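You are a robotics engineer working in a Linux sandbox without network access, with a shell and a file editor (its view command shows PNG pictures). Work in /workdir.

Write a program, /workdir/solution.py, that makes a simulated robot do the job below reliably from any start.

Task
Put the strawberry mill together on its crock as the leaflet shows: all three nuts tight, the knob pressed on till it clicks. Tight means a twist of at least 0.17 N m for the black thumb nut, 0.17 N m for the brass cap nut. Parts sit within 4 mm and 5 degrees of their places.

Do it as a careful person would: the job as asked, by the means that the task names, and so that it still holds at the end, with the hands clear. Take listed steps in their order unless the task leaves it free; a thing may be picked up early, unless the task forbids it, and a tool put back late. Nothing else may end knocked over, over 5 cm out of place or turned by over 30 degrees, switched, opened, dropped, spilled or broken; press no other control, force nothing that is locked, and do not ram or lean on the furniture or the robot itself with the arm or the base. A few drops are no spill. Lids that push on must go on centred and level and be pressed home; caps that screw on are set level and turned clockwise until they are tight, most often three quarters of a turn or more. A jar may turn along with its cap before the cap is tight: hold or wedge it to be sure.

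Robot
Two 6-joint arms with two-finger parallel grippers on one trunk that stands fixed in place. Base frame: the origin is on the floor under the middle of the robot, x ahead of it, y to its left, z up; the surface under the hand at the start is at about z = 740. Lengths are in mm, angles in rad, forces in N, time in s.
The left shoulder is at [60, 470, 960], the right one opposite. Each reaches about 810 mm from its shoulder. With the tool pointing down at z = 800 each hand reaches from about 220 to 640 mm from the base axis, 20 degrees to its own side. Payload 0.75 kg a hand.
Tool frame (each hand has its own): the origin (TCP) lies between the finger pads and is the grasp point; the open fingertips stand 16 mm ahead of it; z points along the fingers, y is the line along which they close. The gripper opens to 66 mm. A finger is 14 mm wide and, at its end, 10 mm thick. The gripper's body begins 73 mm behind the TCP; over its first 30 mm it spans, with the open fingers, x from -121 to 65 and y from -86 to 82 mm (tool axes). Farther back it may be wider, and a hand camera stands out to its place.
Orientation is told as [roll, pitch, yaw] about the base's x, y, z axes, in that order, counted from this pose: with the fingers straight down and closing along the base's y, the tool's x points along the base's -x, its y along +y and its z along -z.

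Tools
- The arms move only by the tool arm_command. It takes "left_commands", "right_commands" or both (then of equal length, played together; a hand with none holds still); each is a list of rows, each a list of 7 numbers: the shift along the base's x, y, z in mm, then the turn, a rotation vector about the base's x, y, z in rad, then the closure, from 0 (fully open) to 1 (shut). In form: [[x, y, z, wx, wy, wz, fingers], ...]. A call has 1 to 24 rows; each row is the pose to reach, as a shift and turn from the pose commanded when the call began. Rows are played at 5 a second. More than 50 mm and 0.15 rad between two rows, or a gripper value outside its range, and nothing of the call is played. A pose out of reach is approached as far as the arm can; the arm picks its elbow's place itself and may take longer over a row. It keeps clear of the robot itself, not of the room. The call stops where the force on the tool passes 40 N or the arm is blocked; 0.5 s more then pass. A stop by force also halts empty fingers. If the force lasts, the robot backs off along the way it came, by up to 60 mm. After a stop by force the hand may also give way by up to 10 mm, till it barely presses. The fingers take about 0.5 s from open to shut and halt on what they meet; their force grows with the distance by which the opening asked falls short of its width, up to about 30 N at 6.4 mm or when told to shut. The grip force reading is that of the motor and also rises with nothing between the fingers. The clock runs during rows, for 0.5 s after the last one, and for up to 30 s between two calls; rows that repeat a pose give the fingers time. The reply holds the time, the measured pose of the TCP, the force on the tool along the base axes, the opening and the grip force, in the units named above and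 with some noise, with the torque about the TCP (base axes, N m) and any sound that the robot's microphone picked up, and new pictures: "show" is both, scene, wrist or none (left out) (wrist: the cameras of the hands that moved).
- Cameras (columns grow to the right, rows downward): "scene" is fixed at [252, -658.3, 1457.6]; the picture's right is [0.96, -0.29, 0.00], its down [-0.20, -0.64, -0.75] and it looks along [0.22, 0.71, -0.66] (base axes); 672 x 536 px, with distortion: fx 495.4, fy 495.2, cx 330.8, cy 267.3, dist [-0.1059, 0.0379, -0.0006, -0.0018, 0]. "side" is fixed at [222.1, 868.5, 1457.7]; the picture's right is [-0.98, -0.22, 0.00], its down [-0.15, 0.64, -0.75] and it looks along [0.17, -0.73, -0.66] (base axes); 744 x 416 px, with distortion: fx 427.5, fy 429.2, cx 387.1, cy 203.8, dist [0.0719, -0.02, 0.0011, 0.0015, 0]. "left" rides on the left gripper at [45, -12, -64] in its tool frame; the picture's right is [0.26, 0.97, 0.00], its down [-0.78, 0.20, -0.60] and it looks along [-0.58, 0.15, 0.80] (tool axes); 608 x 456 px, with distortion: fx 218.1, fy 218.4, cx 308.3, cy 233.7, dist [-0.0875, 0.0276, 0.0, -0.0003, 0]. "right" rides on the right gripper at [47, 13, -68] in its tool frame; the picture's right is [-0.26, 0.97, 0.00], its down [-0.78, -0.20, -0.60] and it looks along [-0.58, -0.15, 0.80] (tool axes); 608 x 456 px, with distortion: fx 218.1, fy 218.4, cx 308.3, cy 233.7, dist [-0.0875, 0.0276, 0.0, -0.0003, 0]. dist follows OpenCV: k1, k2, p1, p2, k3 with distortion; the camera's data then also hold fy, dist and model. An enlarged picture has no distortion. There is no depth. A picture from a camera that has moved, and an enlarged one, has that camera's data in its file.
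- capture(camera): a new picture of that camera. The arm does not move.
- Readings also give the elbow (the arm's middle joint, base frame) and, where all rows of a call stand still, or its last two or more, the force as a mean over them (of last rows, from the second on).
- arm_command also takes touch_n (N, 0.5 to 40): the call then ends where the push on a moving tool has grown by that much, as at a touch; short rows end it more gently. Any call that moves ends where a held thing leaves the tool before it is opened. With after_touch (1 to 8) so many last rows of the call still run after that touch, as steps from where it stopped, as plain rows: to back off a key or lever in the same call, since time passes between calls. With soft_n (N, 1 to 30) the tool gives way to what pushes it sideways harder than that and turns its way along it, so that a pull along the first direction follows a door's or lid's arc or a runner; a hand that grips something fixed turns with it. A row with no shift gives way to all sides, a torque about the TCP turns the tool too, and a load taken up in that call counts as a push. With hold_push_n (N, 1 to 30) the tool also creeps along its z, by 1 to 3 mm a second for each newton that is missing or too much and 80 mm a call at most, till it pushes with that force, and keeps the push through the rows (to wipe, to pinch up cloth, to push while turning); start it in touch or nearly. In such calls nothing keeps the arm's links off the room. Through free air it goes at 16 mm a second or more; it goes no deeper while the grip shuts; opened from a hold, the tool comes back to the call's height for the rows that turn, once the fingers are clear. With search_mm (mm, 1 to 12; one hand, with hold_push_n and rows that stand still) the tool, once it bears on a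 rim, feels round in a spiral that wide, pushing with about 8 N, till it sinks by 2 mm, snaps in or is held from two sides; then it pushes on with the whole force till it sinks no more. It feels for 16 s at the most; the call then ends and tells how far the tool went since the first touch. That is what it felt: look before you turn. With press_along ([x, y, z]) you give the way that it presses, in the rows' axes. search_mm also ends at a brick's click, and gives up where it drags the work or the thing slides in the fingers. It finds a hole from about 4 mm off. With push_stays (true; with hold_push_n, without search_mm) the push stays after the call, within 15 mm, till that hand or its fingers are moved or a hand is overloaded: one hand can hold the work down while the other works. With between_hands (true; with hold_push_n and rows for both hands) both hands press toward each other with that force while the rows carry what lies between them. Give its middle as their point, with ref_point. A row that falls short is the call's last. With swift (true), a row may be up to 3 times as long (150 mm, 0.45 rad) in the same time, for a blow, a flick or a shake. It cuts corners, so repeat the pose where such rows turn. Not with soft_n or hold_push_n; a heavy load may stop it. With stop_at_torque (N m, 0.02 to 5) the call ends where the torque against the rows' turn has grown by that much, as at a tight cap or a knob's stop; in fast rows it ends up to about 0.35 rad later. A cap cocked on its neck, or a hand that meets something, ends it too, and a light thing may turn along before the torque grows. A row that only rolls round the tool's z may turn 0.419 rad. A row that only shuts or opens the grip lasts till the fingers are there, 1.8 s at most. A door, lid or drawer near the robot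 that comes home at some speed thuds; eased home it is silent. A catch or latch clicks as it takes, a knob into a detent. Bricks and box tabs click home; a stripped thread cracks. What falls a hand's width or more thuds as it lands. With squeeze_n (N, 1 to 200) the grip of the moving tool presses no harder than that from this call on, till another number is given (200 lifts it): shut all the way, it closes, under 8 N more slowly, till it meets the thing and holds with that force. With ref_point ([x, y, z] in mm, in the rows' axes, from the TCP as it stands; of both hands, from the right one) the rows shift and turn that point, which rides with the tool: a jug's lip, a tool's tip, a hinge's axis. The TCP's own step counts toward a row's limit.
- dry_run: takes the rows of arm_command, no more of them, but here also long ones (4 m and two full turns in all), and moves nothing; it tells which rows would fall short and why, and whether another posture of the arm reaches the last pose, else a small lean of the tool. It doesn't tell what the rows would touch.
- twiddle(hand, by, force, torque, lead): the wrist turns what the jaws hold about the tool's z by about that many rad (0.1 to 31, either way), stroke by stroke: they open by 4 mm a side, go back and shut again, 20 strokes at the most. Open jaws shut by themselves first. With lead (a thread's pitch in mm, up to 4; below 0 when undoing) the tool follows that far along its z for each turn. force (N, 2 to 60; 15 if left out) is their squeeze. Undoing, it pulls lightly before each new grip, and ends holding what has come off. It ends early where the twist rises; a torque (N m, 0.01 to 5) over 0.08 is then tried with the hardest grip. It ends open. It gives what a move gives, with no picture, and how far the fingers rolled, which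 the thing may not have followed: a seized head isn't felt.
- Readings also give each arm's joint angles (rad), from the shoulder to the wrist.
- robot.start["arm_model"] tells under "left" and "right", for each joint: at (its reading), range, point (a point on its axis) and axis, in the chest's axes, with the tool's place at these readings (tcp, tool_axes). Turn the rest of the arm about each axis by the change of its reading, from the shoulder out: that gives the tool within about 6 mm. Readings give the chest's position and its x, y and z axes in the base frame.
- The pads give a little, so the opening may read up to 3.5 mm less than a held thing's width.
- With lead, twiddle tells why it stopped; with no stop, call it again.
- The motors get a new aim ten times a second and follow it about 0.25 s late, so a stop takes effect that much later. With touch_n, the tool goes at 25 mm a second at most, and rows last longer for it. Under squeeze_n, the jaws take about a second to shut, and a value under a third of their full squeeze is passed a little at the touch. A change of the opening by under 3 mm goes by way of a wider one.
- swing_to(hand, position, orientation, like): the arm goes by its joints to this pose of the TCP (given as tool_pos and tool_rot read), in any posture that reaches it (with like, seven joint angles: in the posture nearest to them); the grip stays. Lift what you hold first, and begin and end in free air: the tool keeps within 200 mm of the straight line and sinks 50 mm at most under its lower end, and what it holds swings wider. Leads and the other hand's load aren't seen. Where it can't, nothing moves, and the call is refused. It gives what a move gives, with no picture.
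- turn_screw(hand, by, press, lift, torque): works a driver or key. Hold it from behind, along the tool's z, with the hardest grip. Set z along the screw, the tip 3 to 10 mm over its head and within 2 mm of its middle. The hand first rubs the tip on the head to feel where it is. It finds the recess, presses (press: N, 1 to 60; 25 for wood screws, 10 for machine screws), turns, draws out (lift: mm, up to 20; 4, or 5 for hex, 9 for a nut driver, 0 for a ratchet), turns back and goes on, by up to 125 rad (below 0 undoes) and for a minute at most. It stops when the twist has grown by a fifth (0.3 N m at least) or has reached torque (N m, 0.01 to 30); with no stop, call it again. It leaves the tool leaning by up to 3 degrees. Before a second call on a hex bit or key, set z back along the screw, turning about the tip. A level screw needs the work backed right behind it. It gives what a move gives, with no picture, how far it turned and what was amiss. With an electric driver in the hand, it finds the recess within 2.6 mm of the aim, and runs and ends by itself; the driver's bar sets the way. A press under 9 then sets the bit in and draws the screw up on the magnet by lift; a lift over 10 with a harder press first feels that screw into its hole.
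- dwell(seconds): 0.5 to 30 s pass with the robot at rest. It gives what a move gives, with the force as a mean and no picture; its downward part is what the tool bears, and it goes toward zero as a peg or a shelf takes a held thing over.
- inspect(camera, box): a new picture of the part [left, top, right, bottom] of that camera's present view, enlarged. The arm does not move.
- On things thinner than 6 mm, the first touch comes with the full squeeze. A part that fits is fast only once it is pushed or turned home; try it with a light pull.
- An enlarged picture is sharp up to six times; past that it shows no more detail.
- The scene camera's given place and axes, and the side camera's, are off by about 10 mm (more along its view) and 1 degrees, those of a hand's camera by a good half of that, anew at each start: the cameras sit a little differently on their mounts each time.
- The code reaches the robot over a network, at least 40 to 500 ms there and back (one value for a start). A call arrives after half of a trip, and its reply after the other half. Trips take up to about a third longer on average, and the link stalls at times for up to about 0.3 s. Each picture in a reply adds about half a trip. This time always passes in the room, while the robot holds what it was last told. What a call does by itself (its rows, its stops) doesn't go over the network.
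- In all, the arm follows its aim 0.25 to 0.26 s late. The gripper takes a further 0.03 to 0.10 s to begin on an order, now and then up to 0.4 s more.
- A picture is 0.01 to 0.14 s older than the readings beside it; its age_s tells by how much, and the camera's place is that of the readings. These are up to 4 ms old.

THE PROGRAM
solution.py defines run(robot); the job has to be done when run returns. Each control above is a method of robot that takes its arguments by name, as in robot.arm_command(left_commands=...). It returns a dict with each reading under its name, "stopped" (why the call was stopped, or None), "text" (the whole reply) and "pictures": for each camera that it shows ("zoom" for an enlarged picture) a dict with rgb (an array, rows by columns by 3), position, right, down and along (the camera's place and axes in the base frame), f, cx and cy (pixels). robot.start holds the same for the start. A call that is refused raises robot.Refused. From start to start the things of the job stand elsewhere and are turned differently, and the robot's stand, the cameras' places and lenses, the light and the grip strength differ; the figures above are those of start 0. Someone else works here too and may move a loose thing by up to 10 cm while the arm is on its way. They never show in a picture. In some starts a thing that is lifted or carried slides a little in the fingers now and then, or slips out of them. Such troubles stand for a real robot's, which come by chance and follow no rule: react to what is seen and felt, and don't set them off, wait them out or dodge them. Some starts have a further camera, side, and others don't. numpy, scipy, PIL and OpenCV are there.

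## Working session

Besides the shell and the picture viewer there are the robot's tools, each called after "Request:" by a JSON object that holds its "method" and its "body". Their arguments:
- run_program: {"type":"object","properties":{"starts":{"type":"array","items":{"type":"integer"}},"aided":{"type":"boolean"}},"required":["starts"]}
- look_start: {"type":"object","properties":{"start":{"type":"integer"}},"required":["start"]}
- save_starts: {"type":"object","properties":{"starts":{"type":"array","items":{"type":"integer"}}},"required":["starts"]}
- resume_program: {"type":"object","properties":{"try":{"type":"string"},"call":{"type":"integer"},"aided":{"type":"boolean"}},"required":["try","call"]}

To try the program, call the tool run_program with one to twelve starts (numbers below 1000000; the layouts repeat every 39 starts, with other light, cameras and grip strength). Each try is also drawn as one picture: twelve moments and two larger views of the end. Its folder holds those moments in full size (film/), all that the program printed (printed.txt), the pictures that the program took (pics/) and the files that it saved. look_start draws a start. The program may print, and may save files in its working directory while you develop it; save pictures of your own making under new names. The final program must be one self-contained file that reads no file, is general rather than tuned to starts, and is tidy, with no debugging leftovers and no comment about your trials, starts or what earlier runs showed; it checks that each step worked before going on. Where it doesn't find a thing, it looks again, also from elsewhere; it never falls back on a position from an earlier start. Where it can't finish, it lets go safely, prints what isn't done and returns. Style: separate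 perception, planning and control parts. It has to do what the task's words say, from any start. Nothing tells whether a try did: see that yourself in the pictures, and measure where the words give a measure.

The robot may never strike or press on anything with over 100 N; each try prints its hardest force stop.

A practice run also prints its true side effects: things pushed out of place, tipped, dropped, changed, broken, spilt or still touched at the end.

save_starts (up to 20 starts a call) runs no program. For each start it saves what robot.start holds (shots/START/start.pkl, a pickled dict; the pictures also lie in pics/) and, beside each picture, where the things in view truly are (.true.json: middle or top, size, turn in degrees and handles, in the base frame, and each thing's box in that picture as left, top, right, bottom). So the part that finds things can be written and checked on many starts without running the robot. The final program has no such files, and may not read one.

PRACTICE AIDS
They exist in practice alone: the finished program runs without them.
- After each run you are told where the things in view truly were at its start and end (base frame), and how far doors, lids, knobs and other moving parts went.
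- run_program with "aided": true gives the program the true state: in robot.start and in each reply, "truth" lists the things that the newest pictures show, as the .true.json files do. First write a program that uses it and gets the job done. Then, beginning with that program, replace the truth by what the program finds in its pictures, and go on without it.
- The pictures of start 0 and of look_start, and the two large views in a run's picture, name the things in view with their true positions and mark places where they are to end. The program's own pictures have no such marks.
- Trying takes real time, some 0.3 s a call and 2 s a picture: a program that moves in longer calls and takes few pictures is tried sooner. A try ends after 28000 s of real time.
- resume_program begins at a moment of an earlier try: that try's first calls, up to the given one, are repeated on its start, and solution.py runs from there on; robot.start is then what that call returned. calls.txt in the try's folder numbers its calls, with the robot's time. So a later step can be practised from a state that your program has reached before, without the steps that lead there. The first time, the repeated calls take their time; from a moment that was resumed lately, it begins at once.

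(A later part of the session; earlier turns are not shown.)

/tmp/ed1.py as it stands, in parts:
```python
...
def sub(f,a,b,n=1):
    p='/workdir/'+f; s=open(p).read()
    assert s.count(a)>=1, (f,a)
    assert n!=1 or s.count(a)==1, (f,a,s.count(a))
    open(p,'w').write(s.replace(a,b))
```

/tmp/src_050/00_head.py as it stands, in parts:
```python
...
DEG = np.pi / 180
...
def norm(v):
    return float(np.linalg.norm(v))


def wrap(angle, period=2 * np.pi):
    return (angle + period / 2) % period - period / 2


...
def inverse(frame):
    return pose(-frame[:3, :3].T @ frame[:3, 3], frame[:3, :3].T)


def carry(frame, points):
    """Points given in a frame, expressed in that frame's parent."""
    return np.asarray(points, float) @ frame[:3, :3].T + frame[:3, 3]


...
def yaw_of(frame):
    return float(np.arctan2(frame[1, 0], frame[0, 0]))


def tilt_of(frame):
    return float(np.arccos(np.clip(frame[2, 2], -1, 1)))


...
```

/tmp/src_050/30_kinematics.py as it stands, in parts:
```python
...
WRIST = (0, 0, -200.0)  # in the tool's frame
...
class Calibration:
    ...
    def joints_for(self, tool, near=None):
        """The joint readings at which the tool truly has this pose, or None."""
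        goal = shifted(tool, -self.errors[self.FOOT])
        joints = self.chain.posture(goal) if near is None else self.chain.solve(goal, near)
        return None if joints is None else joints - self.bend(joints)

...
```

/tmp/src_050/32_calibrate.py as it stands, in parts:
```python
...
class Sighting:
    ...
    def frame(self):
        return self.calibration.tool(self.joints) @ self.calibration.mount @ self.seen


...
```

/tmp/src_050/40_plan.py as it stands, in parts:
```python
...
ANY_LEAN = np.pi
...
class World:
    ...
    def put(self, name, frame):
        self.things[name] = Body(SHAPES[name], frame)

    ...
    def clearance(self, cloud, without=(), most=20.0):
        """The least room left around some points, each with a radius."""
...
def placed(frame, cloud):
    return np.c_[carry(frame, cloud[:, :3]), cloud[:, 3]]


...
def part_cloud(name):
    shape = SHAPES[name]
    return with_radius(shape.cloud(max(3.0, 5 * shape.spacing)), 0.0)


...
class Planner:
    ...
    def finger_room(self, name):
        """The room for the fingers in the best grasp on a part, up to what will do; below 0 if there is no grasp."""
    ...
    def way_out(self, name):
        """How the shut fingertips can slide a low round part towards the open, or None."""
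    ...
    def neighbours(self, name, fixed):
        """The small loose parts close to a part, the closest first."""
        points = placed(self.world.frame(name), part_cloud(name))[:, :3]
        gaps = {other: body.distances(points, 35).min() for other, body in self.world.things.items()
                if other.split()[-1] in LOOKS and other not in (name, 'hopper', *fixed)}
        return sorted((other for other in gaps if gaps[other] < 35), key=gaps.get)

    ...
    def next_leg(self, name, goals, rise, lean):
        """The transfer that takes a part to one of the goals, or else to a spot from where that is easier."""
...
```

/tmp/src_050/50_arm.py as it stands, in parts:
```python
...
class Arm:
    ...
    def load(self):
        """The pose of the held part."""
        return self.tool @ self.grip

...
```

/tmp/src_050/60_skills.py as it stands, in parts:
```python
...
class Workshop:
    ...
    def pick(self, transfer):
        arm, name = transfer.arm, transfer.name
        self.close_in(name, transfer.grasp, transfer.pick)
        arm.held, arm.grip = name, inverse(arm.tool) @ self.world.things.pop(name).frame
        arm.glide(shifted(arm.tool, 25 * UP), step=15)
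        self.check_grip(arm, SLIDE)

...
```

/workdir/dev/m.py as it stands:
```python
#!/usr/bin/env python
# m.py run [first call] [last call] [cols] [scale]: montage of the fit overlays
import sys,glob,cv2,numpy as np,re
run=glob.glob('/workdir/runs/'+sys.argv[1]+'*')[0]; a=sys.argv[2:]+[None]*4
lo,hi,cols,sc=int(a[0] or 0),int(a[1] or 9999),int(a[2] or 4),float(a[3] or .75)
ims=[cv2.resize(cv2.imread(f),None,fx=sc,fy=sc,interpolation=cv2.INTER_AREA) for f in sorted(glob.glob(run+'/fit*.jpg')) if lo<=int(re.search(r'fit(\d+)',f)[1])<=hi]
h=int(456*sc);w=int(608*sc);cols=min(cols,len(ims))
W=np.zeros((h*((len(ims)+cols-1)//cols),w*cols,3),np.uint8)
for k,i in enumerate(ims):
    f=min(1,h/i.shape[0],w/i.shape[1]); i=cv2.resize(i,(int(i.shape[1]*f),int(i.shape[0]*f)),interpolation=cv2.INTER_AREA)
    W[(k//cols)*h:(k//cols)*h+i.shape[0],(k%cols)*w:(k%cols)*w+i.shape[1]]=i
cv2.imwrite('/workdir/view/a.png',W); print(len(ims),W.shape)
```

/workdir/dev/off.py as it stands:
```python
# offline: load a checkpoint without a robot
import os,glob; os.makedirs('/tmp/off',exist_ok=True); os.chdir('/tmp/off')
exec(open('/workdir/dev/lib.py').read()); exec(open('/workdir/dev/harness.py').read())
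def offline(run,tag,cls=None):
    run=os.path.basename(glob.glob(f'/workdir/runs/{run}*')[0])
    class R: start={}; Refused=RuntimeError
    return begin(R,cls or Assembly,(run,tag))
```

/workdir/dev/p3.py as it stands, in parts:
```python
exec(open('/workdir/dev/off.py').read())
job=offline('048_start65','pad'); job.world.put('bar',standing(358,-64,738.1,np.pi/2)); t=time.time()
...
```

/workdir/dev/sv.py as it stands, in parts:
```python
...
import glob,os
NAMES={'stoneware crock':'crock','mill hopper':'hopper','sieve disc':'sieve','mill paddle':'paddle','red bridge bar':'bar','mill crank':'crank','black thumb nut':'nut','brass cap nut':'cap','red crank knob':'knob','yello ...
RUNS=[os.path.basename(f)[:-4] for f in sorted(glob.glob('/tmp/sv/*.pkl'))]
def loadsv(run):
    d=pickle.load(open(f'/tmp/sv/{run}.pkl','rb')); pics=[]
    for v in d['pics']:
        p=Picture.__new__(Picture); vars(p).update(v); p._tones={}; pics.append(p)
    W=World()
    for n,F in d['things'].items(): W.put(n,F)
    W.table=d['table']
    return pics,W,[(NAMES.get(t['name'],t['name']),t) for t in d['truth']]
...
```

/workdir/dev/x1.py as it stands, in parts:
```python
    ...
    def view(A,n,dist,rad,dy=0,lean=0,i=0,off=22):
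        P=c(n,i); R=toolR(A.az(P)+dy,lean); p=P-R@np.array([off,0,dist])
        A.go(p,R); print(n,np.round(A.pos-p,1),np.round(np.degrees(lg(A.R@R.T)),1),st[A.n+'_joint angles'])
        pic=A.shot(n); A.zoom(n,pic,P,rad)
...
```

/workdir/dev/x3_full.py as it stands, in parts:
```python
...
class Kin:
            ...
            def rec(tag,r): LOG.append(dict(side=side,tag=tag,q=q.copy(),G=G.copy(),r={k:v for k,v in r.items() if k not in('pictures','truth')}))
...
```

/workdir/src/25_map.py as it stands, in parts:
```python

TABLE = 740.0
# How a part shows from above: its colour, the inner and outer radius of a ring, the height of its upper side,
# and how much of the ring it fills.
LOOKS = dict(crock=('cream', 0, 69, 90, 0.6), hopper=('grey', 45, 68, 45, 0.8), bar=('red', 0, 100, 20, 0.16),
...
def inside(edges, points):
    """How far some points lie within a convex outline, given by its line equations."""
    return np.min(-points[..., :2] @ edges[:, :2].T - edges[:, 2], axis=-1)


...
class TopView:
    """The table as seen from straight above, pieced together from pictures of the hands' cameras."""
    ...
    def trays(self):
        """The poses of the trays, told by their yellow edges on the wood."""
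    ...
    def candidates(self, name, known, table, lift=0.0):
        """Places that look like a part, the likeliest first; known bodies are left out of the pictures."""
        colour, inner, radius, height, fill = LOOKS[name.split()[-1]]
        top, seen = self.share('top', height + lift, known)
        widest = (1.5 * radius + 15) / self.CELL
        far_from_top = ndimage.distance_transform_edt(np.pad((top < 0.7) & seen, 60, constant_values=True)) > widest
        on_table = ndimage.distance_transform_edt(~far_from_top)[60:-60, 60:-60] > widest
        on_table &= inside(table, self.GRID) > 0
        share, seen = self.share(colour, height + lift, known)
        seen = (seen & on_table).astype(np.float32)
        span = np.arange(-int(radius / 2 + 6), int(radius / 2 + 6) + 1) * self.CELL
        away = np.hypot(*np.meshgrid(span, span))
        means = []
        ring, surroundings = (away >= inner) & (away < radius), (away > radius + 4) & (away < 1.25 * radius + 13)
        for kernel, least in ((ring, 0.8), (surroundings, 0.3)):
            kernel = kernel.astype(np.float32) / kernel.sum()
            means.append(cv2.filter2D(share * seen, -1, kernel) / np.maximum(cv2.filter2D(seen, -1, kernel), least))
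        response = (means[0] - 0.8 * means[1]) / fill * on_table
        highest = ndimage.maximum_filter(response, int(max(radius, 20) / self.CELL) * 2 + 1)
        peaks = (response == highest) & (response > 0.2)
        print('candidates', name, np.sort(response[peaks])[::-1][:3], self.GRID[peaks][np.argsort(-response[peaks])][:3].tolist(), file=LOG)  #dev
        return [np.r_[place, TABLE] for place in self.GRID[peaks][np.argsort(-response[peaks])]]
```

View /workdir/view/a.png

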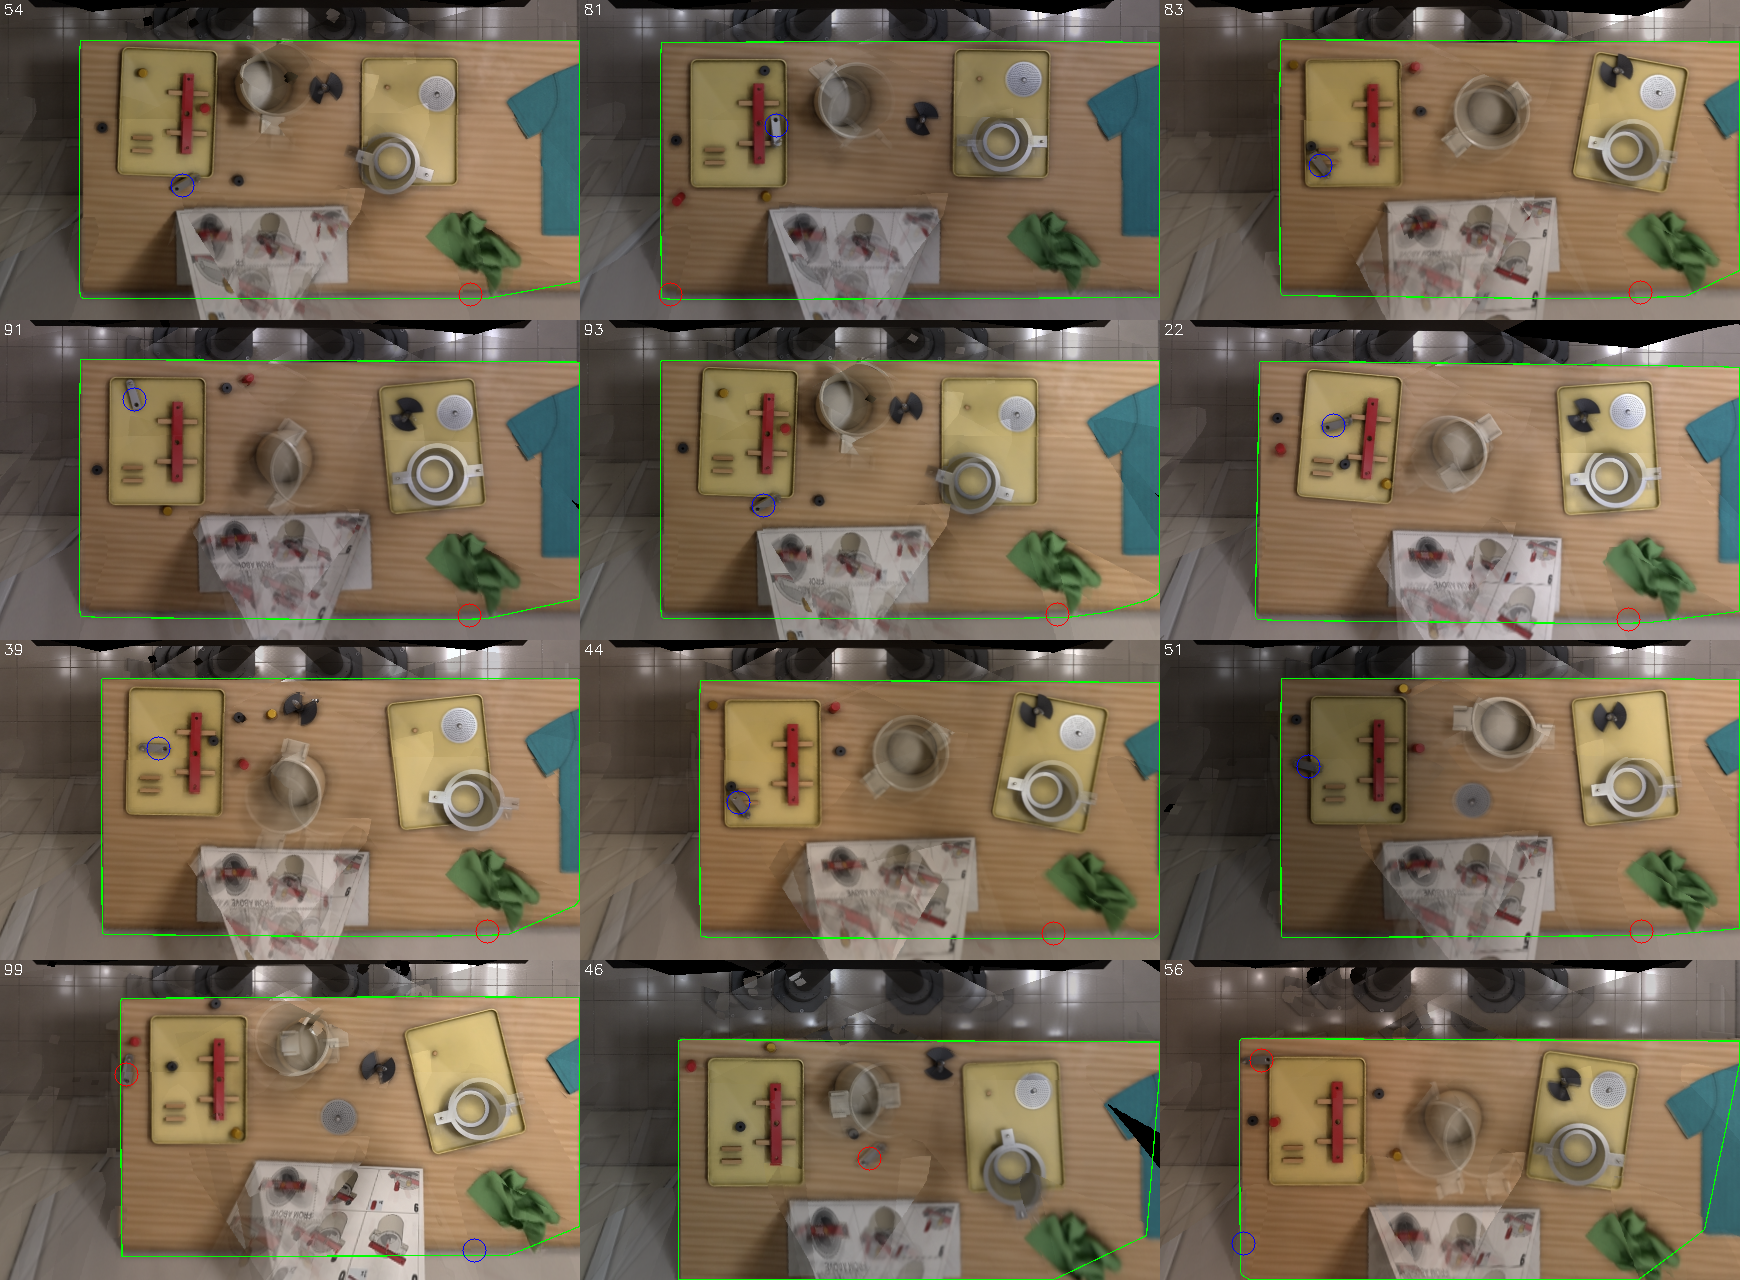

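```bash
cd /workdir && cat > /tmp/e1.py <<'E'
exec(open('/tmp/ed1.py').read())
sub('src/25_map.py','''        on_table &= inside(table, self.GRID) > 0
''','''        on_table &= (inside(table, self.GRID) > 0) & (self.GRID[..., 0] < FARTHEST)
''')
sub('src/25_map.py','''TABLE = 740.0
''','''TABLE = 740.0
FARTHEST = 830.0    # how far ahead a hand can take a thing from the table
''')
E
python /tmp/e1.py; grep -n -i "tray" src/15_parts.py src/20_fit.py | head -20; cat > dev/sv6.py <<'E'
exec(open('/workdir/dev/sv.py').read())
seen=set(); out=[]; runs=[]
for run in RUNS:
    st=int(run.split('start')[1])
    if st not in seen: runs.append((st,run))
    seen.add(st)
for st,run in runs:
    pics,W,T=loadsv(run); view=TopView(pics); tr=view.trays(); T=dict(T)
    for n in tr:
        if n in T:
            e=lambda F:np.r_[F[:2,3]-T[n]['centre'][:2],wrap(yaw_of(F)-(T[n]['yaw']+90)*DEG,np.pi)/DEG]
            ref='bar' if n[0]=='r' else 'hopper'
            out.append((st,n[0]=='r',*e(tr[n]),*e(W.frame(n)),*(W.frame(ref)[:2,3]-T[ref]['centre'][:2] if ref in T else (0,0))))
A=np.array(out)
for r in(0,1):
    B=A[A[:,1]==r]; B=B[np.abs(B[:,8:]).max(1)<15]
    for nm,k in(('new',2),('old',5)):
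        E=B[:,k:k+3].copy(); E[:,:2]-=B[:,8:10]; print('right' if r else 'left',nm,len(B),'mean',E.mean(0),'sd',E.std(0),'max',np.abs(E).max(0))
E
python dev/sv6.py
```

```text
src/15_parts.py:124:def tray_shape(depth, rests):
src/15_parts.py:125:    """A tray, with x along its long side; rests holds the wooden pieces on it as (outline, height)."""
src/15_parts.py:127:    x, y = TRAY_HALF
src/15_parts.py:128:    s.prism(rectangle(-x, x, -y, y), 0, TRAY_FLOOR)
src/15_parts.py:160:TRAY_HALF, TRAY_FLOOR, RIM = np.array([160.0, 120.0]), 4.0, 5.0
src/15_parts.py:164:SHAPES.update({'left tray': tray_shape(18, [(rectangle(-90, -80, -65, -55), 20)]),
src/15_parts.py:165:               'right tray': tray_shape(16, [(rectangle(x - 6, x + 6, 0, 100), 16) for x in (-50, 50)]
left new 41 mean [ 0.39 -0.94 -0.02] sd [1.49 1.48 0.58] max [4.37 6.28 1.45]
left old 41 mean [ 0.48 -0.98 -0.06] sd [1.48 1.31 0.54] max [4.31 4.85 1.39]
right new 57 mean [ 0.63 -0.82 -0.01] sd [1.43 1.87 0.45] max [4.53 4.59 1.37]
right old 57 mean [ 0.6  -0.86  0.03] sd [1.56 2.49 0.53] max [ 4.59 12.52  1.5 ]
```

```bash
cd /workdir && source dev/lg.sh && lg 050_start103 281 300 150; echo; lg 050_start103 540 556 150; echo; lg 050_start103 940 985 150; cat src/50_arm.py
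```

```text
[281] fetch sieve left 1.59 24.0 33 33
[285] locate sieve 0.71 400 [-0.1  0.3 -0.1  0.4 -0.3 -0. ] 0.14
[287] at 14 [ 0.8 -0.6  2.3  0.1 -0.  -0.2]
[288] locate sieve 0.73 400 [ 0.1  0.3 -0.6  0.4 -0.3 -0. ] 0.17
[290] at 0 [-0.4  0.3  0.6  0.1  0.  -0.3]
[291] shut 10.6 11
[293] locate sieve 0.68 400 [-0.   0.1  0.3  0.2 -0.2 -0. ] 0.2
[293] grip 10.6 [ 6.73 -0.06 20.96] [ 0.1 -0.4]
[293] SETBACK sieve there is no free way for the hand 
[297] locate sieve 0.66 400 [ 0.3  0.8 -0.2 -0.  -0.  -0. ] 0.18
[297] grip 10.6 [ 6.7  -0.06 21.  ] [-0.1 -0.4]
[300] down 0.0 [-5.4  0.3 24.4 -0.5  1.3 -0.1] [-4.  0.  3.]

[540] fetch nut right 1.37 0.0 47 47
[543] locate nut 0.66 293 [-0.2 -0.  -0.3  0.2  0.   0. ] 0.15
[546] at 14 [ 0.3 -0.5 -1.8  0.   0.1 -0.2]
[547] locate nut 0.65 290 [-0.  -0.1  0.4  0.2  0.1  0. ] 0.15
[553] SETBACK nut the hand cannot get to its place 

[960] locate crank 0.35 400 [-9.3 20.3 -8.9 14.6 12.2 95. ] 2.05
[962] locate crank 0.32 400 [ -1.1   4.3  -6.2 -11.3   6.5 -98.6] 1.97
[964] locate crank 0.67 400 [ -0.8   3.1   3.4 -11.9  11.   94.7] 2.04
[968] locate hopper+bar 0.45 399 [-0.2 -0.2  0.   0.5  0.1 -0.4] 0.27
[969] locate paddle 0.41 400 [ 1.7 -1.3  0.  -0.1  0.1 -1.4] 0.3
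[969] flats -64.18 [('paddle', [386.0, -120.0, 839.0], 116.0, 0, [806.0, 873.0])]
[969] workplace [ 378. -108.] -9.51 0.08 now 0.32 0.0
[969] workplace [ 378. -108.] -9.51 0.08 now 0.32 0.0
[969] workplace [ 378. -108.] -9.51 0.08 now 0.32 0.0
[969] workplace [ 378. -108.] -9.51 0.08 now 0.32 0.0
[969] workplace [ 378. -108.] -9.51 0.08 now 0.32 0.0
[969] workplace [ 378. -108.] -9.51 0.08 now 0.32 0.0
[969] workplace [ 378. -108.] -9.51 0.08 now 0.32 0.0
[969] workplace [ 378. -108.] -9.51 0.08 now 0.32 0.0
[969] SETBACK crank the crank lies where no hand can take it 
[979] locate crank 0.66 400 [ -0.8  -1.9   3.3 -11.7  10.8  94.8] 2.01
[982] locate hopper+bar 0.45 399 [-0.1  0.1 -0.1  0.2  0.  -0. ] 0.26
[983] locate hopper+bar 0.46 398 [-0.1  0.1 -0.1  0.2  0.1  0.1] 0.29
[984] locate paddle 0.41 400 [ 1.6 -1.1  0.1 -0.4 -0.2 -0.3] 0.3
[984] flats -64.36 [('paddle', [386.0, -120.0, 839.0], 116.0, 0, [806.0, 873.0])]
[984] workplace [ 378. -108.] -9.37 0.08 now 0.31 0.0
[984] workplace [ 378. -108.] -9.37 0.08 now 0.31 0.0
[984] workplace [ 378. -108.] -9.37 0.08 now 0.31 0.0
[984] workplace [ 378. -108.] -9.37 0.08 now 0.31 0.0
[984] workplace [ 378. -108.] -9.37 0.08 now 0.31 0.0
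[984] workplace [ 378. -108.] -9.37 0.08 now 0.31 0.0
[984] workplace [ 378. -108.] -9.37 0.08 now 0.31 0.0
[984] workplace [ 378. -108.] -9.37 0.08 now 0.31 0.0
[984] SETBACK crank the crank lies where no hand can take it 


# =============================================================================
# Control
# =============================================================================

class Setback(Exception):
    """A step did not go as planned."""


STIFFNESS = np.array([43, 265, 227, 10.4, 37, 10.4])        # of the joints, N m per rad
DROOP = np.array([0, 22, 11, 0, 0, 0]) * 1e-3               # how far each joint hangs below its aim
LEAST_STEP = np.array([0.3, 1.5, 1.5, 0.6, 0.3, 0.8]) * 1e-3
FAST, SLOW = dict(step=120, sweep=0.4, swift=True), dict(step=18, sweep=0.06)     # paces at which the hand rolls
TOUCH = 13.0            # an upward force that the joints' friction does not explain
BEARING = 4.0           # the least upward force that is read when a lowered part has come to rest


class Friction:
    """How far each joint's aim must lead for it to move, learnt by a Kalman filter as the arm moves."""
    USUAL = np.array([4.5, 13, 5, 2.5, 1.5, 4.5]) * 1e-3
    SCATTER = np.array([0.8, 3, 4, 1, 4, 1]) * 1e-3

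    def __init__(self):
        self.band = self.USUAL.copy()
        self.lead = np.zeros(6)
        self.doubt = np.array([np.diag([0.01, band / 3]) ** 2 for band in self.band])

    def forget(self):
        self.lead = np.zeros(6)
        self.doubt[:, 0, 0] += 0.02 ** 2

    def learn(self, last_leg, travel):
        """Take in a move through free air."""
        self.doubt[:, 0, 0] += (0.1 * self.SCATTER + 8 * travel * self.SCATTER) ** 2
        self.doubt[:, 1, 1] += (0.02 * self.band) ** 2
        for k in range(6):
            slid = abs(last_leg[k]) > 1.5 * self.SCATTER[k]
            if slid or abs(self.lead[k]) > self.band[k]:
                way = np.array([1, np.sign(last_leg[k] if slid else self.lead[k])])
                gain = self.doubt[k] @ way / (way @ self.doubt[k] @ way + self.SCATTER[k] ** 2)
                offset, wider = gain * (self.lead[k] - way[1] * self.band[k])
                self.lead[k] -= offset
                self.band[k] = np.clip(self.band[k] + wider, 0.4 * self.USUAL[k], 2.2 * self.USUAL[k])
                self.doubt[k] -= np.outer(gain, way @ self.doubt[k])


class Link:
    """The robot, and its latest readings."""

    def __init__(self, robot):
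        self.robot = robot
        self.readings = dict(robot.start)
        self.clicked = False    # whether a catch was heard since this was last cleared

    def call(self, control, **arguments):
        try:
            reply = getattr(self.robot, control)(**arguments)
        except self.robot.Refused as refusal:
            raise Setback(f'the robot refused a move ({refusal})') from refusal
        self.readings.update(reply)
        heard = str(reply.get('heard'))
        self.clicked = self.clicked or 'click' in heard or 'snap' in heard
        return reply


class Arm:
    """One arm, moved joint by joint so that friction and softness are allowed for."""

    def __init__(self, link, side):
        self.link, self.side = link, side
        start = link.robot.start
        chest = pose(start['chest position'], Rotation.from_matrix(np.transpose(start['chest axes'])).as_matrix())
        self.chain = Chain(start['arm_model'][side], chest)
        self.calibration = Calibration(self.chain)
        self.lens = Picture(start['pictures'][side])
        self.calibration.note_mount(self.read_tool, self.lens.told)
        self.shoulder = self.chain.shoulder
        self.friction = Friction()
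        self.idle_torques = [0.11]          # what rolling the open hand has taken, in N m
        self.closure = 0.0
        self.clear_view = None              # the pixels that the open fingers leave free
        self.held, self.grip = None, None   # the part in the fingers, and its pose in the tool's frame
        self.joints = self.reading('joint angles')[self.chain.used]
        self.take_readings()

    def reading(self, name):
        return np.array(self.link.readings[f'{self.side}_{name}'])

    @property
    def read_tool(self):
        rotation = Rotation.from_euler('xyz', self.reading('tool_rot')).as_matrix()
        return pose(self.reading('tool_pos'), rotation @ FINGERS_DOWN)

    @property
    def tool(self):
        return self.calibration.tool(self.joints)

    @property
    def gap(self):
        return float(self.reading('finger_gap'))

    @property
    def load(self):
        """The pose of the held part."""
        return self.tool @ self.grip

    @property
    def roll(self):
        """The last joint's angle, counted anticlockwise as the hand's camera sees it."""
        return float(self.chain.roll_sign * self.joints[5])

    @property
    def twist(self):
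        """The clockwise torque that the upright hand gives beyond its wrist's friction, in N m."""
        return float(self.reading('ft_torque')[2] - np.median(self.idle_torques))

    def take_readings(self, read_tool=None):
        coarse = self.reading('joint angles')[self.chain.used]
        exact = self.chain.solve(self.read_tool if read_tool is None else read_tool, coarse)
        joints = coarse if exact is None else exact
        self.friction.lead = self.friction.lead + self.joints - joints
        self.joints = joints

    def lens_at(self, tool):
        """The hand's camera at a pose of the tool, to tell what it would see."""
        self.lens.frame = tool @ self.calibration.mount
        return self.lens

    def photograph(self, points=None):
        """A picture from the hand's camera, enlarged to some points if they are given."""
        if points is None:
            picture = Picture(self.link.call('capture', camera=self.side)['pictures'][self.side])
        else:
            size = np.array([self.lens.width, self.lens.height])
            pixels = np.clip(self.lens_at(self.tool).project(points), 0, size)
            half = np.maximum(np.ptp(pixels, axis=0) / 2 + 6, size / 12)
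            middle = np.clip((pixels.min(0) + pixels.max(0)) / 2, size / 12, size - size / 12)
            box = [int(v) for v in np.r_[np.maximum(middle - half, 0), np.minimum(middle + half, size)]]
            picture = Picture(self.link.call('inspect', camera=self.side, box=box)['pictures']['zoom'])
        self.calibration.note_mount(self.read_tool, picture.told)
        self.take_readings(picture.told @ inverse(self.calibration.told_mount))
        picture.side, picture.joints, picture.frame = self.side, self.joints, self.tool @ self.calibration.mount
        return picture

    def send(self, changes, free=True, step=40.0, sweep=0.135, **options):
        """Change the joints' aims by each of the given amounts in turn; True unless the robot stopped.

        A row moves the tool by step mm and turns it by sweep at the most, and the motion starts and ends gently.
        """
        start, before = self.joints - DROOP + self.friction.lead, self.joints
        corners = start + np.vstack([np.zeros(6), changes])
        path = np.vstack([corners[:1]] + [np.linspace(a, b, int(np.abs(a - b).max() / 0.05) + 2)[1:]
                                          for a, b in zip(corners, corners[1:])])
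        frames = [self.chain.forward(joints)[0] for joints in path]
        legs = [difference(a, b, a[:3, 3]) for a, b in zip(frames, frames[1:])]
        covered = np.cumsum([0] + [max(norm(d[:3]), norm(d[3:]) * step / sweep, 1e-6) for d in legs])
        marks = [0.0]
        while marks[-1] < covered[-1]:
            marks.append(marks[-1] + min(step, 10 + 0.8 * marks[-1], 1.5 + 0.55 * (covered[-1] - marks[-1])))
        aims = [self.chain.forward(interpolated(mark, covered, path))[0] for mark in marks]
        for first in range(0, len(aims) - 1, 24):
            base = aims[first]
            rows = [[*map(float, difference(base, aim, base[:3, 3])), self.closure]
                    for aim in aims[first + 1:first + 25]]
            reply = self.link.call('arm_command', **{f'{self.side}_commands': rows}, **options)
            if reply['stopped']:
                break
        self.take_readings()
        moved = self.joints - before
        self.friction.lead = self.friction.lead + changes[-1]
        if reply['stopped']:
            self.friction.forget()
            if self.held and 'left the tool' in reply['stopped']:
                raise Setback(f'the {self.held} slipped out of the fingers')
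        elif free:
            last_leg = moved if len(changes) == 1 else moved - changes[-2] + np.sign(moved) * self.friction.band
            self.friction.learn(last_leg, np.abs(moved[:5]).max())
        return not reply['stopped']

    def follow(self, waypoints, force=None, **options):
        """Go through some joint readings, with the aims leading by the friction's band and by a force at the end."""
        changes, last = [], self.joints
        for joints in waypoints:
            effort = np.zeros(6) if force is None or joints is not waypoints[-1] else self.lead_for(force)
            way = joints - last + effort
            lead = np.sign(way) * self.friction.band * (np.abs(way) > LEAST_STEP)
            changes.append(joints - self.joints + effort + lead - self.friction.lead)
            last = joints
        return self.send(changes, **options)

    def line(self, goal, start=None):
        """Joint readings along the straight way to a tool pose, or None."""
        tool, joints = (self.tool, self.joints) if start is None else (start, self.calibration.joints_for(start))
        waypoints = []
        way = difference(tool, goal, tool[:3, 3])
        count = int(max(norm(way[:3]) / 30, norm(way[3:]) / 0.12)) + 1
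        for k in range(count):
            joints = self.calibration.joints_for(move_about(tool[:3, 3], way * (k + 1) / count) @ tool, joints)
            if joints is None or not self.chain.allows(joints):
                return None
            waypoints.append(joints)
        return waypoints

    def glide(self, goal, **options):
        waypoints = self.line(goal)
        return waypoints is not None and self.follow(waypoints, **options)

    def settle(self, goal, point=(0, 0, 12.0), within=0.4, height=1.5, tries=8):
        """Bring the tool to a pose, and a point that rides with it very near its place.

        The big joints stick, so the wrist alone makes up the last millimetres.
        """
        for _ in range(tries):
            tool = self.tool
            centre = carry(tool, point)
            error = difference(tool, goal, centre)
            if norm(carry(goal, WRIST)[:2] - carry(tool, WRIST)[:2]) > 2.5 + within or abs(error[2]) > height:
                if not self.glide(goal, step=15) or self.reading('contact_force')[2] > TOUCH:
                    raise Setback('the hand cannot get to its place')
            elif norm(error[:2]) > within or abs(error[5]) > 0.2 * DEG + within / 100:
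                weights = np.array([1, 1, 0.2, 10, 10, 100])
                jacobian = self.chain.jacobian(self.joints, centre)[:, 3:] * weights[:, None]
                change = np.linalg.solve(jacobian.T @ jacobian + 10 ** 2 * np.eye(3), jacobian.T @ (error * weights))
                self.follow([self.joints + np.r_[0, 0, 0, change]])
            else:
                return True
        return False

    def lead_for(self, force):
        """How far the aims must run ahead of the joints for the tool to push with a force."""
        return self.chain.jacobian(self.joints, self.tool[:3, 3])[:3].T @ force / 1000 / STIFFNESS

    def ease(self):
        """Stop pushing on whatever the tool touches."""
        return self.follow([self.joints], free=False, step=10)

    def roll_by(self, angle, **options):
        """Turn the last joint's aim alone; whatever push the other joints give stays."""
        done = self.send([np.eye(6)[5] * self.chain.roll_sign * angle], free=False, **options)
        if done and self.closure < 1 and abs(angle) > 1:
            self.idle_torques.append(abs(self.reading('ft_torque')[2]))
        return done

    def roll_to(self, angle, **options):
        return self.roll_by(angle - self.roll - self.chain.roll_sign * self.friction.lead[5], **options)

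    def swing(self, joints):
        """Let the robot take the arm to some joint readings, even through the straight wrist."""
        tool, like = self.chain.forward(joints)[0], self.reading('joint angles')
        like[self.chain.used] = joints
        angles = Rotation.from_matrix(tool[:3, :3] @ FINGERS_DOWN).as_euler('xyz')
        reply = self.link.call('swing_to', hand=self.side, position=tool[:3, 3].tolist(), orientation=angles.tolist(),
                               like=like.tolist())
        self.take_readings()
        self.friction.forget()
        return not reply['stopped']

    def set_gap(self, gap, **options):
        self.closure = float(np.clip(1 - gap / FULL_GAP, 0, 1))
        self.send([np.zeros(6)], free=False, **options)
```

```bash
cd /workdir && cat src/30_kinematics.py | sed -n 1,127p; for r in runs/049_* runs/050_*; do grep -h SETBACK $r/log.txt | sed -E 's/^\[[0-9]+\] //' | sed "s/^/$(basename $r | cut -c10-) /"; done | cut -c1-90
```

```text
# =============================================================================
# The arms' kinematics, and their calibration from pictures
# =============================================================================

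WRIST = (0, 0, -200.0)  # in the tool's frame
ARM_STRETCH = 596.0     # the most that is asked between shoulder and wrist
JOINT_MARGIN = np.array([0.1, 0.02, 0.1, 0.1, 0.1, 0.1])


class Chain:
    """An arm's six joints, as the robot describes them."""

    def __init__(self, model, chest):
        self.used = [i for i, axis in enumerate(model['axis']) if norm(axis) > 0.5]
        self.axes = unit(np.array(model['axis'])[self.used]) @ chest[:3, :3].T
        self.points = carry(chest, np.array(model['point'])[self.used])
        self.rest = np.array(model['at'])[self.used]
        self.limits = np.array(model['range'])[self.used]
        self.tool = chest @ pose(model['tcp'], Rotation.from_matrix(np.transpose(model['tool_axes'])).as_matrix())
        self.shoulder = self.points[1]
        self.roll_sign = -np.sign(self.axes[5] @ self.tool[:3, 2])

    def forward(self, joints):
        """The tool's pose, and each joint's axis and a point on it."""
        rotation, shift, axes, points = np.eye(3), np.zeros(3), [], []
        for axis, point, angle in zip(self.axes, self.points, joints - self.rest):
            axes.append(rotation @ axis)
            points.append(rotation @ point + shift)
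            rotation = rotation @ turn(axis * angle)
            shift = points[-1] - rotation @ point
        return pose(shift, rotation) @ self.tool, np.array(axes), np.array(points)

    def jacobian(self, joints, centre):
        _, axes, points = self.forward(joints)
        return np.c_[np.cross(axes, centre - points), axes].T

    def allows(self, joints, margin=0.0):
        return bool(np.all((joints > self.limits[:, 0] + margin) & (joints < self.limits[:, 1] - margin)))

    def solve(self, goal, joints):
        """The joint angles near the given ones that put the tool at goal, or None."""
        for _ in range(30):
            tool, axes, points = self.forward(joints)
            error = difference(tool, goal, tool[:3, 3])
            if norm(error * (1, 1, 1, 200, 200, 200)) < 0.01:
                return joints
            step = np.linalg.lstsq(np.c_[np.cross(axes, tool[:3, 3] - points), axes].T, error, rcond=1e-7)[0]
            joints = joints + step * min(1.0, 0.4 / np.abs(step).max())
        return None

    def posture(self, goal):
        """Joint angles for a tool pose with the elbow up, or None.

        The wrist is bent down, or up where the tool is nearly level.
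        """
        wrist = carry(goal, WRIST) - self.shoulder
        if norm(wrist) > ARM_STRETCH or norm(wrist[:2]) < 120:
            return None
        way = 1 if goal[2, 2] < -0.35 else -1
        bend = 2 * np.arccos(norm(wrist) / 606)
        rise = np.arcsin(wrist[2] / norm(wrist))
        joints = np.array([bearing(wrist) * self.axes[0, 2], 1.375 - rise - bend / 2, 0.196 + bend, 0, way, 0])
        tool, axes, _ = self.forward(joints)
        forearm = axes[3] * np.sign(axes[3] @ wrist)
        joints[4] = way * np.arccos(np.clip(forearm @ goal[:3, 2], -1, 1))
        joints[3] = turn_of(turn_between(axes[4], way * np.cross(forearm, goal[:3, 2]))) @ axes[3]
        tool, axes, _ = self.forward(joints)
        joints[5] = turn_of(goal @ inverse(tool)) @ axes[5]
        joints = self.solve(goal, joints)
        if joints is None or way * joints[4] < 0.15 or abs(joints[3]) > 2.0:
            return None
        return joints if self.allows(joints, JOINT_MARGIN) else None


class Calibration:
    """Where an arm's tool and camera truly are when its motors report a pose.

    The errors are: offset and sag of each joint, the camera's place on its
    mount (shift and turn, in the tool's axes) and the shift of the arm's foot.
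    """
    OFFSET, SAG, MOUNT, FOOT = slice(0, 6), slice(6, 12), slice(12, 18), slice(18, 21)
    SPREAD = np.r_[np.array([1, 1, 1, 3, 3, 3, 0.01, 0.5, 0.5, 2, 2, 0.01]) * DEG,
                   12, 12, 12, [0.5 * DEG] * 3, 4, 4, 4]

    def __init__(self, chain):
        self.chain = chain
        self.errors = np.zeros(len(self.SPREAD))
        self.expected, self.firmness = self.errors.copy(), np.diag(self.SPREAD ** -2)
        self.told_mounts = []

    def note_mount(self, read_tool, told_camera):
        self.told_mounts.append(inverse(read_tool) @ told_camera)
        mounts = np.array(self.told_mounts)
        self.told_mount = pose(mounts[:, :3, 3].mean(0), Rotation.from_matrix(mounts[:, :3, :3]).mean().as_matrix())

    @property
    def mount(self):
        """The camera's pose in the tool's frame."""
        return move_about(self.told_mount[:3, 3], self.errors[self.MOUNT]) @ self.told_mount

    def loads(self, joints):
        """How hard the hand's weight bears on each joint, about 1 at the most."""
        tool, axes, points = self.chain.forward(joints)
        levers = tool[:3, 3] - 120 * tool[:3, 2] - points
        return np.sum(np.cross(levers, -UP) * axes, 1) / (500, 500, 300, 200, 200, 200)

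    def bend(self, joints):
        return self.errors[self.OFFSET] + self.errors[self.SAG] * self.loads(joints)

    def tool(self, joints):
        return shifted(self.chain.forward(joints + self.bend(joints))[0], self.errors[self.FOOT])

    def joints_for(self, tool, near=None):
        """The joint readings at which the tool truly has this pose, or None."""
        goal = shifted(tool, -self.errors[self.FOOT])
        joints = self.chain.posture(goal) if near is None else self.chain.solve(goal, near)
        return None if joints is None else joints - self.bend(joints)

    def sensitivity(self, joints, centre):
        """How a thing seen at centre seems to move with each of the errors."""
        tool = self.tool(joints)
        axes, eye = tool[:3, :3], carry(tool, self.mount[:3, 3])
        jacobian = self.chain.jacobian(joints + self.bend(joints), centre - self.errors[self.FOOT])
        return np.hstack([jacobian, jacobian * self.loads(joints), np.vstack([axes, 0 * axes]),
                          np.vstack([-skew(centre - eye) @ axes, axes]), np.eye(6, 3)])
49 SETBACK hopper the nut is not where it was 
83 SETBACK bar the bar slipped out of the fingers 
83 SETBACK nut the nut is not where it was 
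85 SETBACK second nut the second nut is not where it was 
85 SETBACK second nut the place for the second nut is not to be seen 
85 SETBACK second nut the place for the second nut is not to be seen 
88 SETBACK sieve the sieve slipped out of the fingers 
89 SETBACK crank the crank is not where it was 
90 SETBACK bar the bar is not where it was 
90 SETBACK bar the bar is not in the fingers 
90 SETBACK bar the bar slipped out of the fingers 
91 SETBACK nut the nut sits askew in the fingers 
91 SETBACK crank the crank slipped out of the fingers 
91 SETBACK crank the crank is not where it was 
100 SETBACK crank the crank is not in the fingers 
102 SETBACK hopper the hopper slipped out of the fingers 
103 SETBACK hopper there is nothing under the knob 
103 SETBACK hopper there is nothing under the cap 
103 SETBACK sieve there is no free way for the hand 
103 SETBACK sieve there is no free way for the hand 
103 SETBACK nut the hand cannot get to its place 
103 SETBACK nut the hand cannot get to its place 
103 SETBACK crank the crank lies where no hand can take it 
103 SETBACK crank the crank lies where no hand can take it 
103 SETBACK crank the crank lies where no hand can take it 
103 SETBACK crank the crank lies where no hand can take it 
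103 SETBACK crank the crank lies where no hand can take it 
103 SETBACK crank the crank lies where no hand can take it 
103 SETBACK crank the crank lies where no hand can take it 
92 SETBACK sieve the sieve is not where it was 
93 SETBACK second nut the second nut is not where it was 
95 SETBACK crank the crank slipped out of the fingers 
95 SETBACK cap the cap is not in the fingers 
96 SETBACK crank the crank slipped out of the fingers 
98 SETBACK cap the other hand missed the crank 
```

```bash
cd /workdir && cat > dev/k3.py <<'E'
exec(open('/workdir/dev/off.py').read())
job=offline('050_start103','sec'); W=job.world; P=job.planner
f=sorted(glob.glob('/workdir/runs/050_start103/fit0964*.pkl'))[0]; d=pickle.load(open(f,'rb'))
W.put('crank',d['move']@d['bodies'][0][1])
for n in W.things: print(n,W.frame(n)[:3,3].round(),round(yaw_of(W.frame(n))/DEG),round(tilt_of(W.frame(n))/DEG))
print('room',P.finger_room('crank'),'neigh',P.neighbours('crank',job.mill),'cap room',P.finger_room('cap'),'way_out',P.way_out('cap'))
seats=job.seats('crank'); print(P.next_leg('crank',seats,28,ANY_LEAN))
cloud=placed(W.frame('crank'),part_cloud('crank')); print([W.clearance(cloud+(0,0,up,0),['crank'],3) for up in (40,70,100)])
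R=pickle.load(open('/workdir/runs/050_start103/rec.pkl','rb')); last={}
for n,k,r in R:
    for t in r.get('truth',[]): last[t['name']]=t
for n in('mill crank','brass cap nut','yellow crank tray','red crank knob'): print(last[n])
E
python dev/k3.py; python dev/m.py 050_start103 964 964 1 1
```

```text
leaflet [710. -10. 740.] 6 0
crock [ 380. -122.  739.] -19 0
left tray [502. 314. 740.] 2 0
right tray [ 499. -320.  740.] 1 0
knob [ 360. -499.  740.] -30 0
cap [ 401. -389.  772.] -120 0
hopper [ 380. -123.  799.] -19 0
sieve [ 380. -123.  802.] -154 0
paddle [ 380. -123.  805.] -62 0
bar [ 380. -123.  848.] -19 0
nut [ 463. -156.  854.] 101 0
second nut [299. -94. 855.] -120 1
crank [ 417. -449.  760.] 95 14
room 6.52774769422596 neigh ['cap'] cap room 7.0 way_out None
None
[np.float64(-3.0), 3, 3]
{'name': 'mill crank', 'centre': [418.0, -418.0, 766.0], 'size': [75.0, 24.0, 26.0], 'yaw': 95.0, 'tilt': 14, 'foot_top_z': [744.0, 788.0]}
{'name': 'brass cap nut', 'centre': [382.0, -413.0, 752.0], 'size': [23.0, 23.0, 17.0], 'yaw': 172.0, 'tilt': 180, 'foot_top_z': [744.0, 761.0]}
{'name': 'yellow crank tray', 'centre': [503.0, -304.0, 748.0], 'size': [240.0, 320.0, 16.0], 'yaw': -88.0, 'tilt': 0, 'foot_top_z': [740.0, 756.0]}
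{'name': 'red crank knob', 'centre': [364.0, -497.0, 757.0], 'size': [22.0, 22.0, 34.0], 'yaw': 34.0, 'tilt': 0, 'foot_top_z': [740.0, 774.0]}
1 (456, 608, 3)
```

View /workdir/view/a.png

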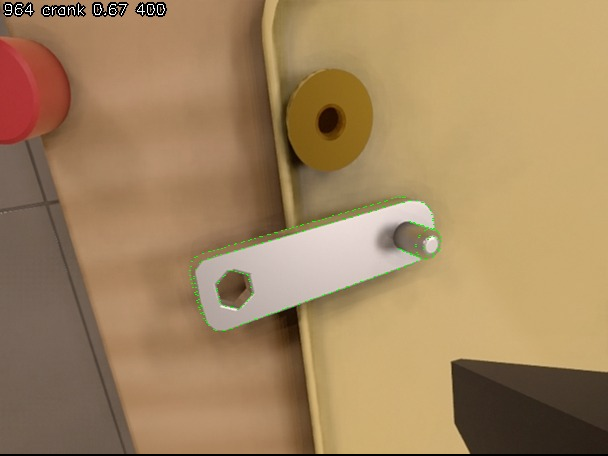

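```bash
cd /workdir && cat > dev/k4.py <<'E'
exec(open('/workdir/dev/off.py').read())
job=offline('050_start103','hop'); W=job.world; P=job.planner
seats=job.seats('sieve'); t=P.next_leg('sieve',seats,62,25*DEG); A=t.arm
print(t.cost,t.grasp.lean/DEG,inverse(t.grasp.tool)[:3,3])
for tool in (t.place.tool,t.place.above): print(norm(carry(tool,WRIST)-A.shoulder),A.calibration.joints_for(tool))
job=offline('050_start103','bar'); W=job.world; P=job.planner
seats=job.seats('nut'); t=P.next_leg('nut',seats,45,0); A=t.arm
print(W.frame('nut')[:3,3],t.cost,t.pick.room)
for tool in (t.pick.tool,t.pick.above): print(norm(carry(tool,WRIST)-A.shoulder),A.calibration.joints_for(tool))
R=pickle.load(open('/workdir/runs/050_start103/rec.pkl','rb'))
for i in range(546,555): print(i,R[i][0],R[i][2].get('right_tool_pos'),R[i][2].get('right_contact_force'))
E
python dev/k4.py; awk '$1>=547 && $1<=553' runs/050_start103/moves.txt | cut -c1-170
```

```text
1.5900764446283773 24.0 [ 6.72 -0.   21.82]
585.0899910318724 [ 1.09  1.06  0.69 -0.05  0.96 -0.1 ]
593.105866509982 [ 1.09  1.01  0.57 -0.05  1.12 -0.1 ]
[ 555.44 -154.04  740.57] 1.3729372617363578 7.0
587.8168472745542 [0.56 1.15 0.64 0.01 1.33 0.56]
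589.6872671925877 [0.56 1.09 0.61 0.01 1.42 0.56]
546 arm_command [560.2, -151.3, 776.3] [-15.5, -10.0, 2.8]
547 inspect None None
548 arm_command [562.3, -150.4, 769.8] [-7.4, -4.1, 7.1]
549 arm_command [562.8, -149.9, 769.5] [4.6, 4.1, 10.4]
550 arm_command [562.8, -150.1, 769.3] [7.8, 6.1, 11.7]
551 arm_command [562.7, -150.1, 769.1] [7.3, 5.5, 12.9]
552 arm_command [562.7, -150.1, 769.3] [-11.7, -6.6, 13.0]
553 arm_command [562.8, -150.1, 769.1] [-11.6, -4.7, 15.0]
554 arm_command [562.8, -150.1, 769.1] [-10.7, -5.8, 15.4]
548 r F 1 want   -1.6   24.5    5.5    1.2  -28.3    1.2 | miss    0.8  -16.2    2.2   -1.0    0.8   -2.1 | lead   -4.9   24.5    3.1    1.7   -2.2    4.5 | band    4.4  
549 r F 1 want   -0.8   16.2   -2.2    1.0   -0.7    2.1 | miss    0.6   -4.8  -19.8    0.3   15.3   -0.4 | lead   -4.9   16.6   10.0    0.8  -12.0    3.4 | band    4.4  
550 r F 1 want   -0.6    4.8   19.8   -0.3  -15.3    0.4 | miss    0.2  -12.7   -3.1    0.7    1.5   -1.1 | lead   -4.6   12.5    6.2   -0.7   -2.6    1.1 | band    4.4  
551 r F 1 want   -0.2   12.7    3.1   -0.7   -1.5    1.1 | miss    1.6  -16.4    5.0   -3.3   -5.3    5.2 | lead   -0.1   18.6   -0.1    1.3    2.7   -0.8 | band    3.3  
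552 r F 1 want   -1.6   16.4   -5.0    3.3    5.3   -5.2 | miss    1.3  -14.3    0.0   -2.2   -0.8    4.6 | lead   -4.4   18.3   -3.8    2.7    2.1   -6.4 | band    3.5  
553 r F 1 want   -1.3   14.3   -0.0    2.2    0.8   -4.6 | miss    0.8  -10.9   -6.2   -1.1    3.7    4.0 | lead   -4.2   16.3    4.5    1.9   -2.1   -6.5 | band    3.5  
```

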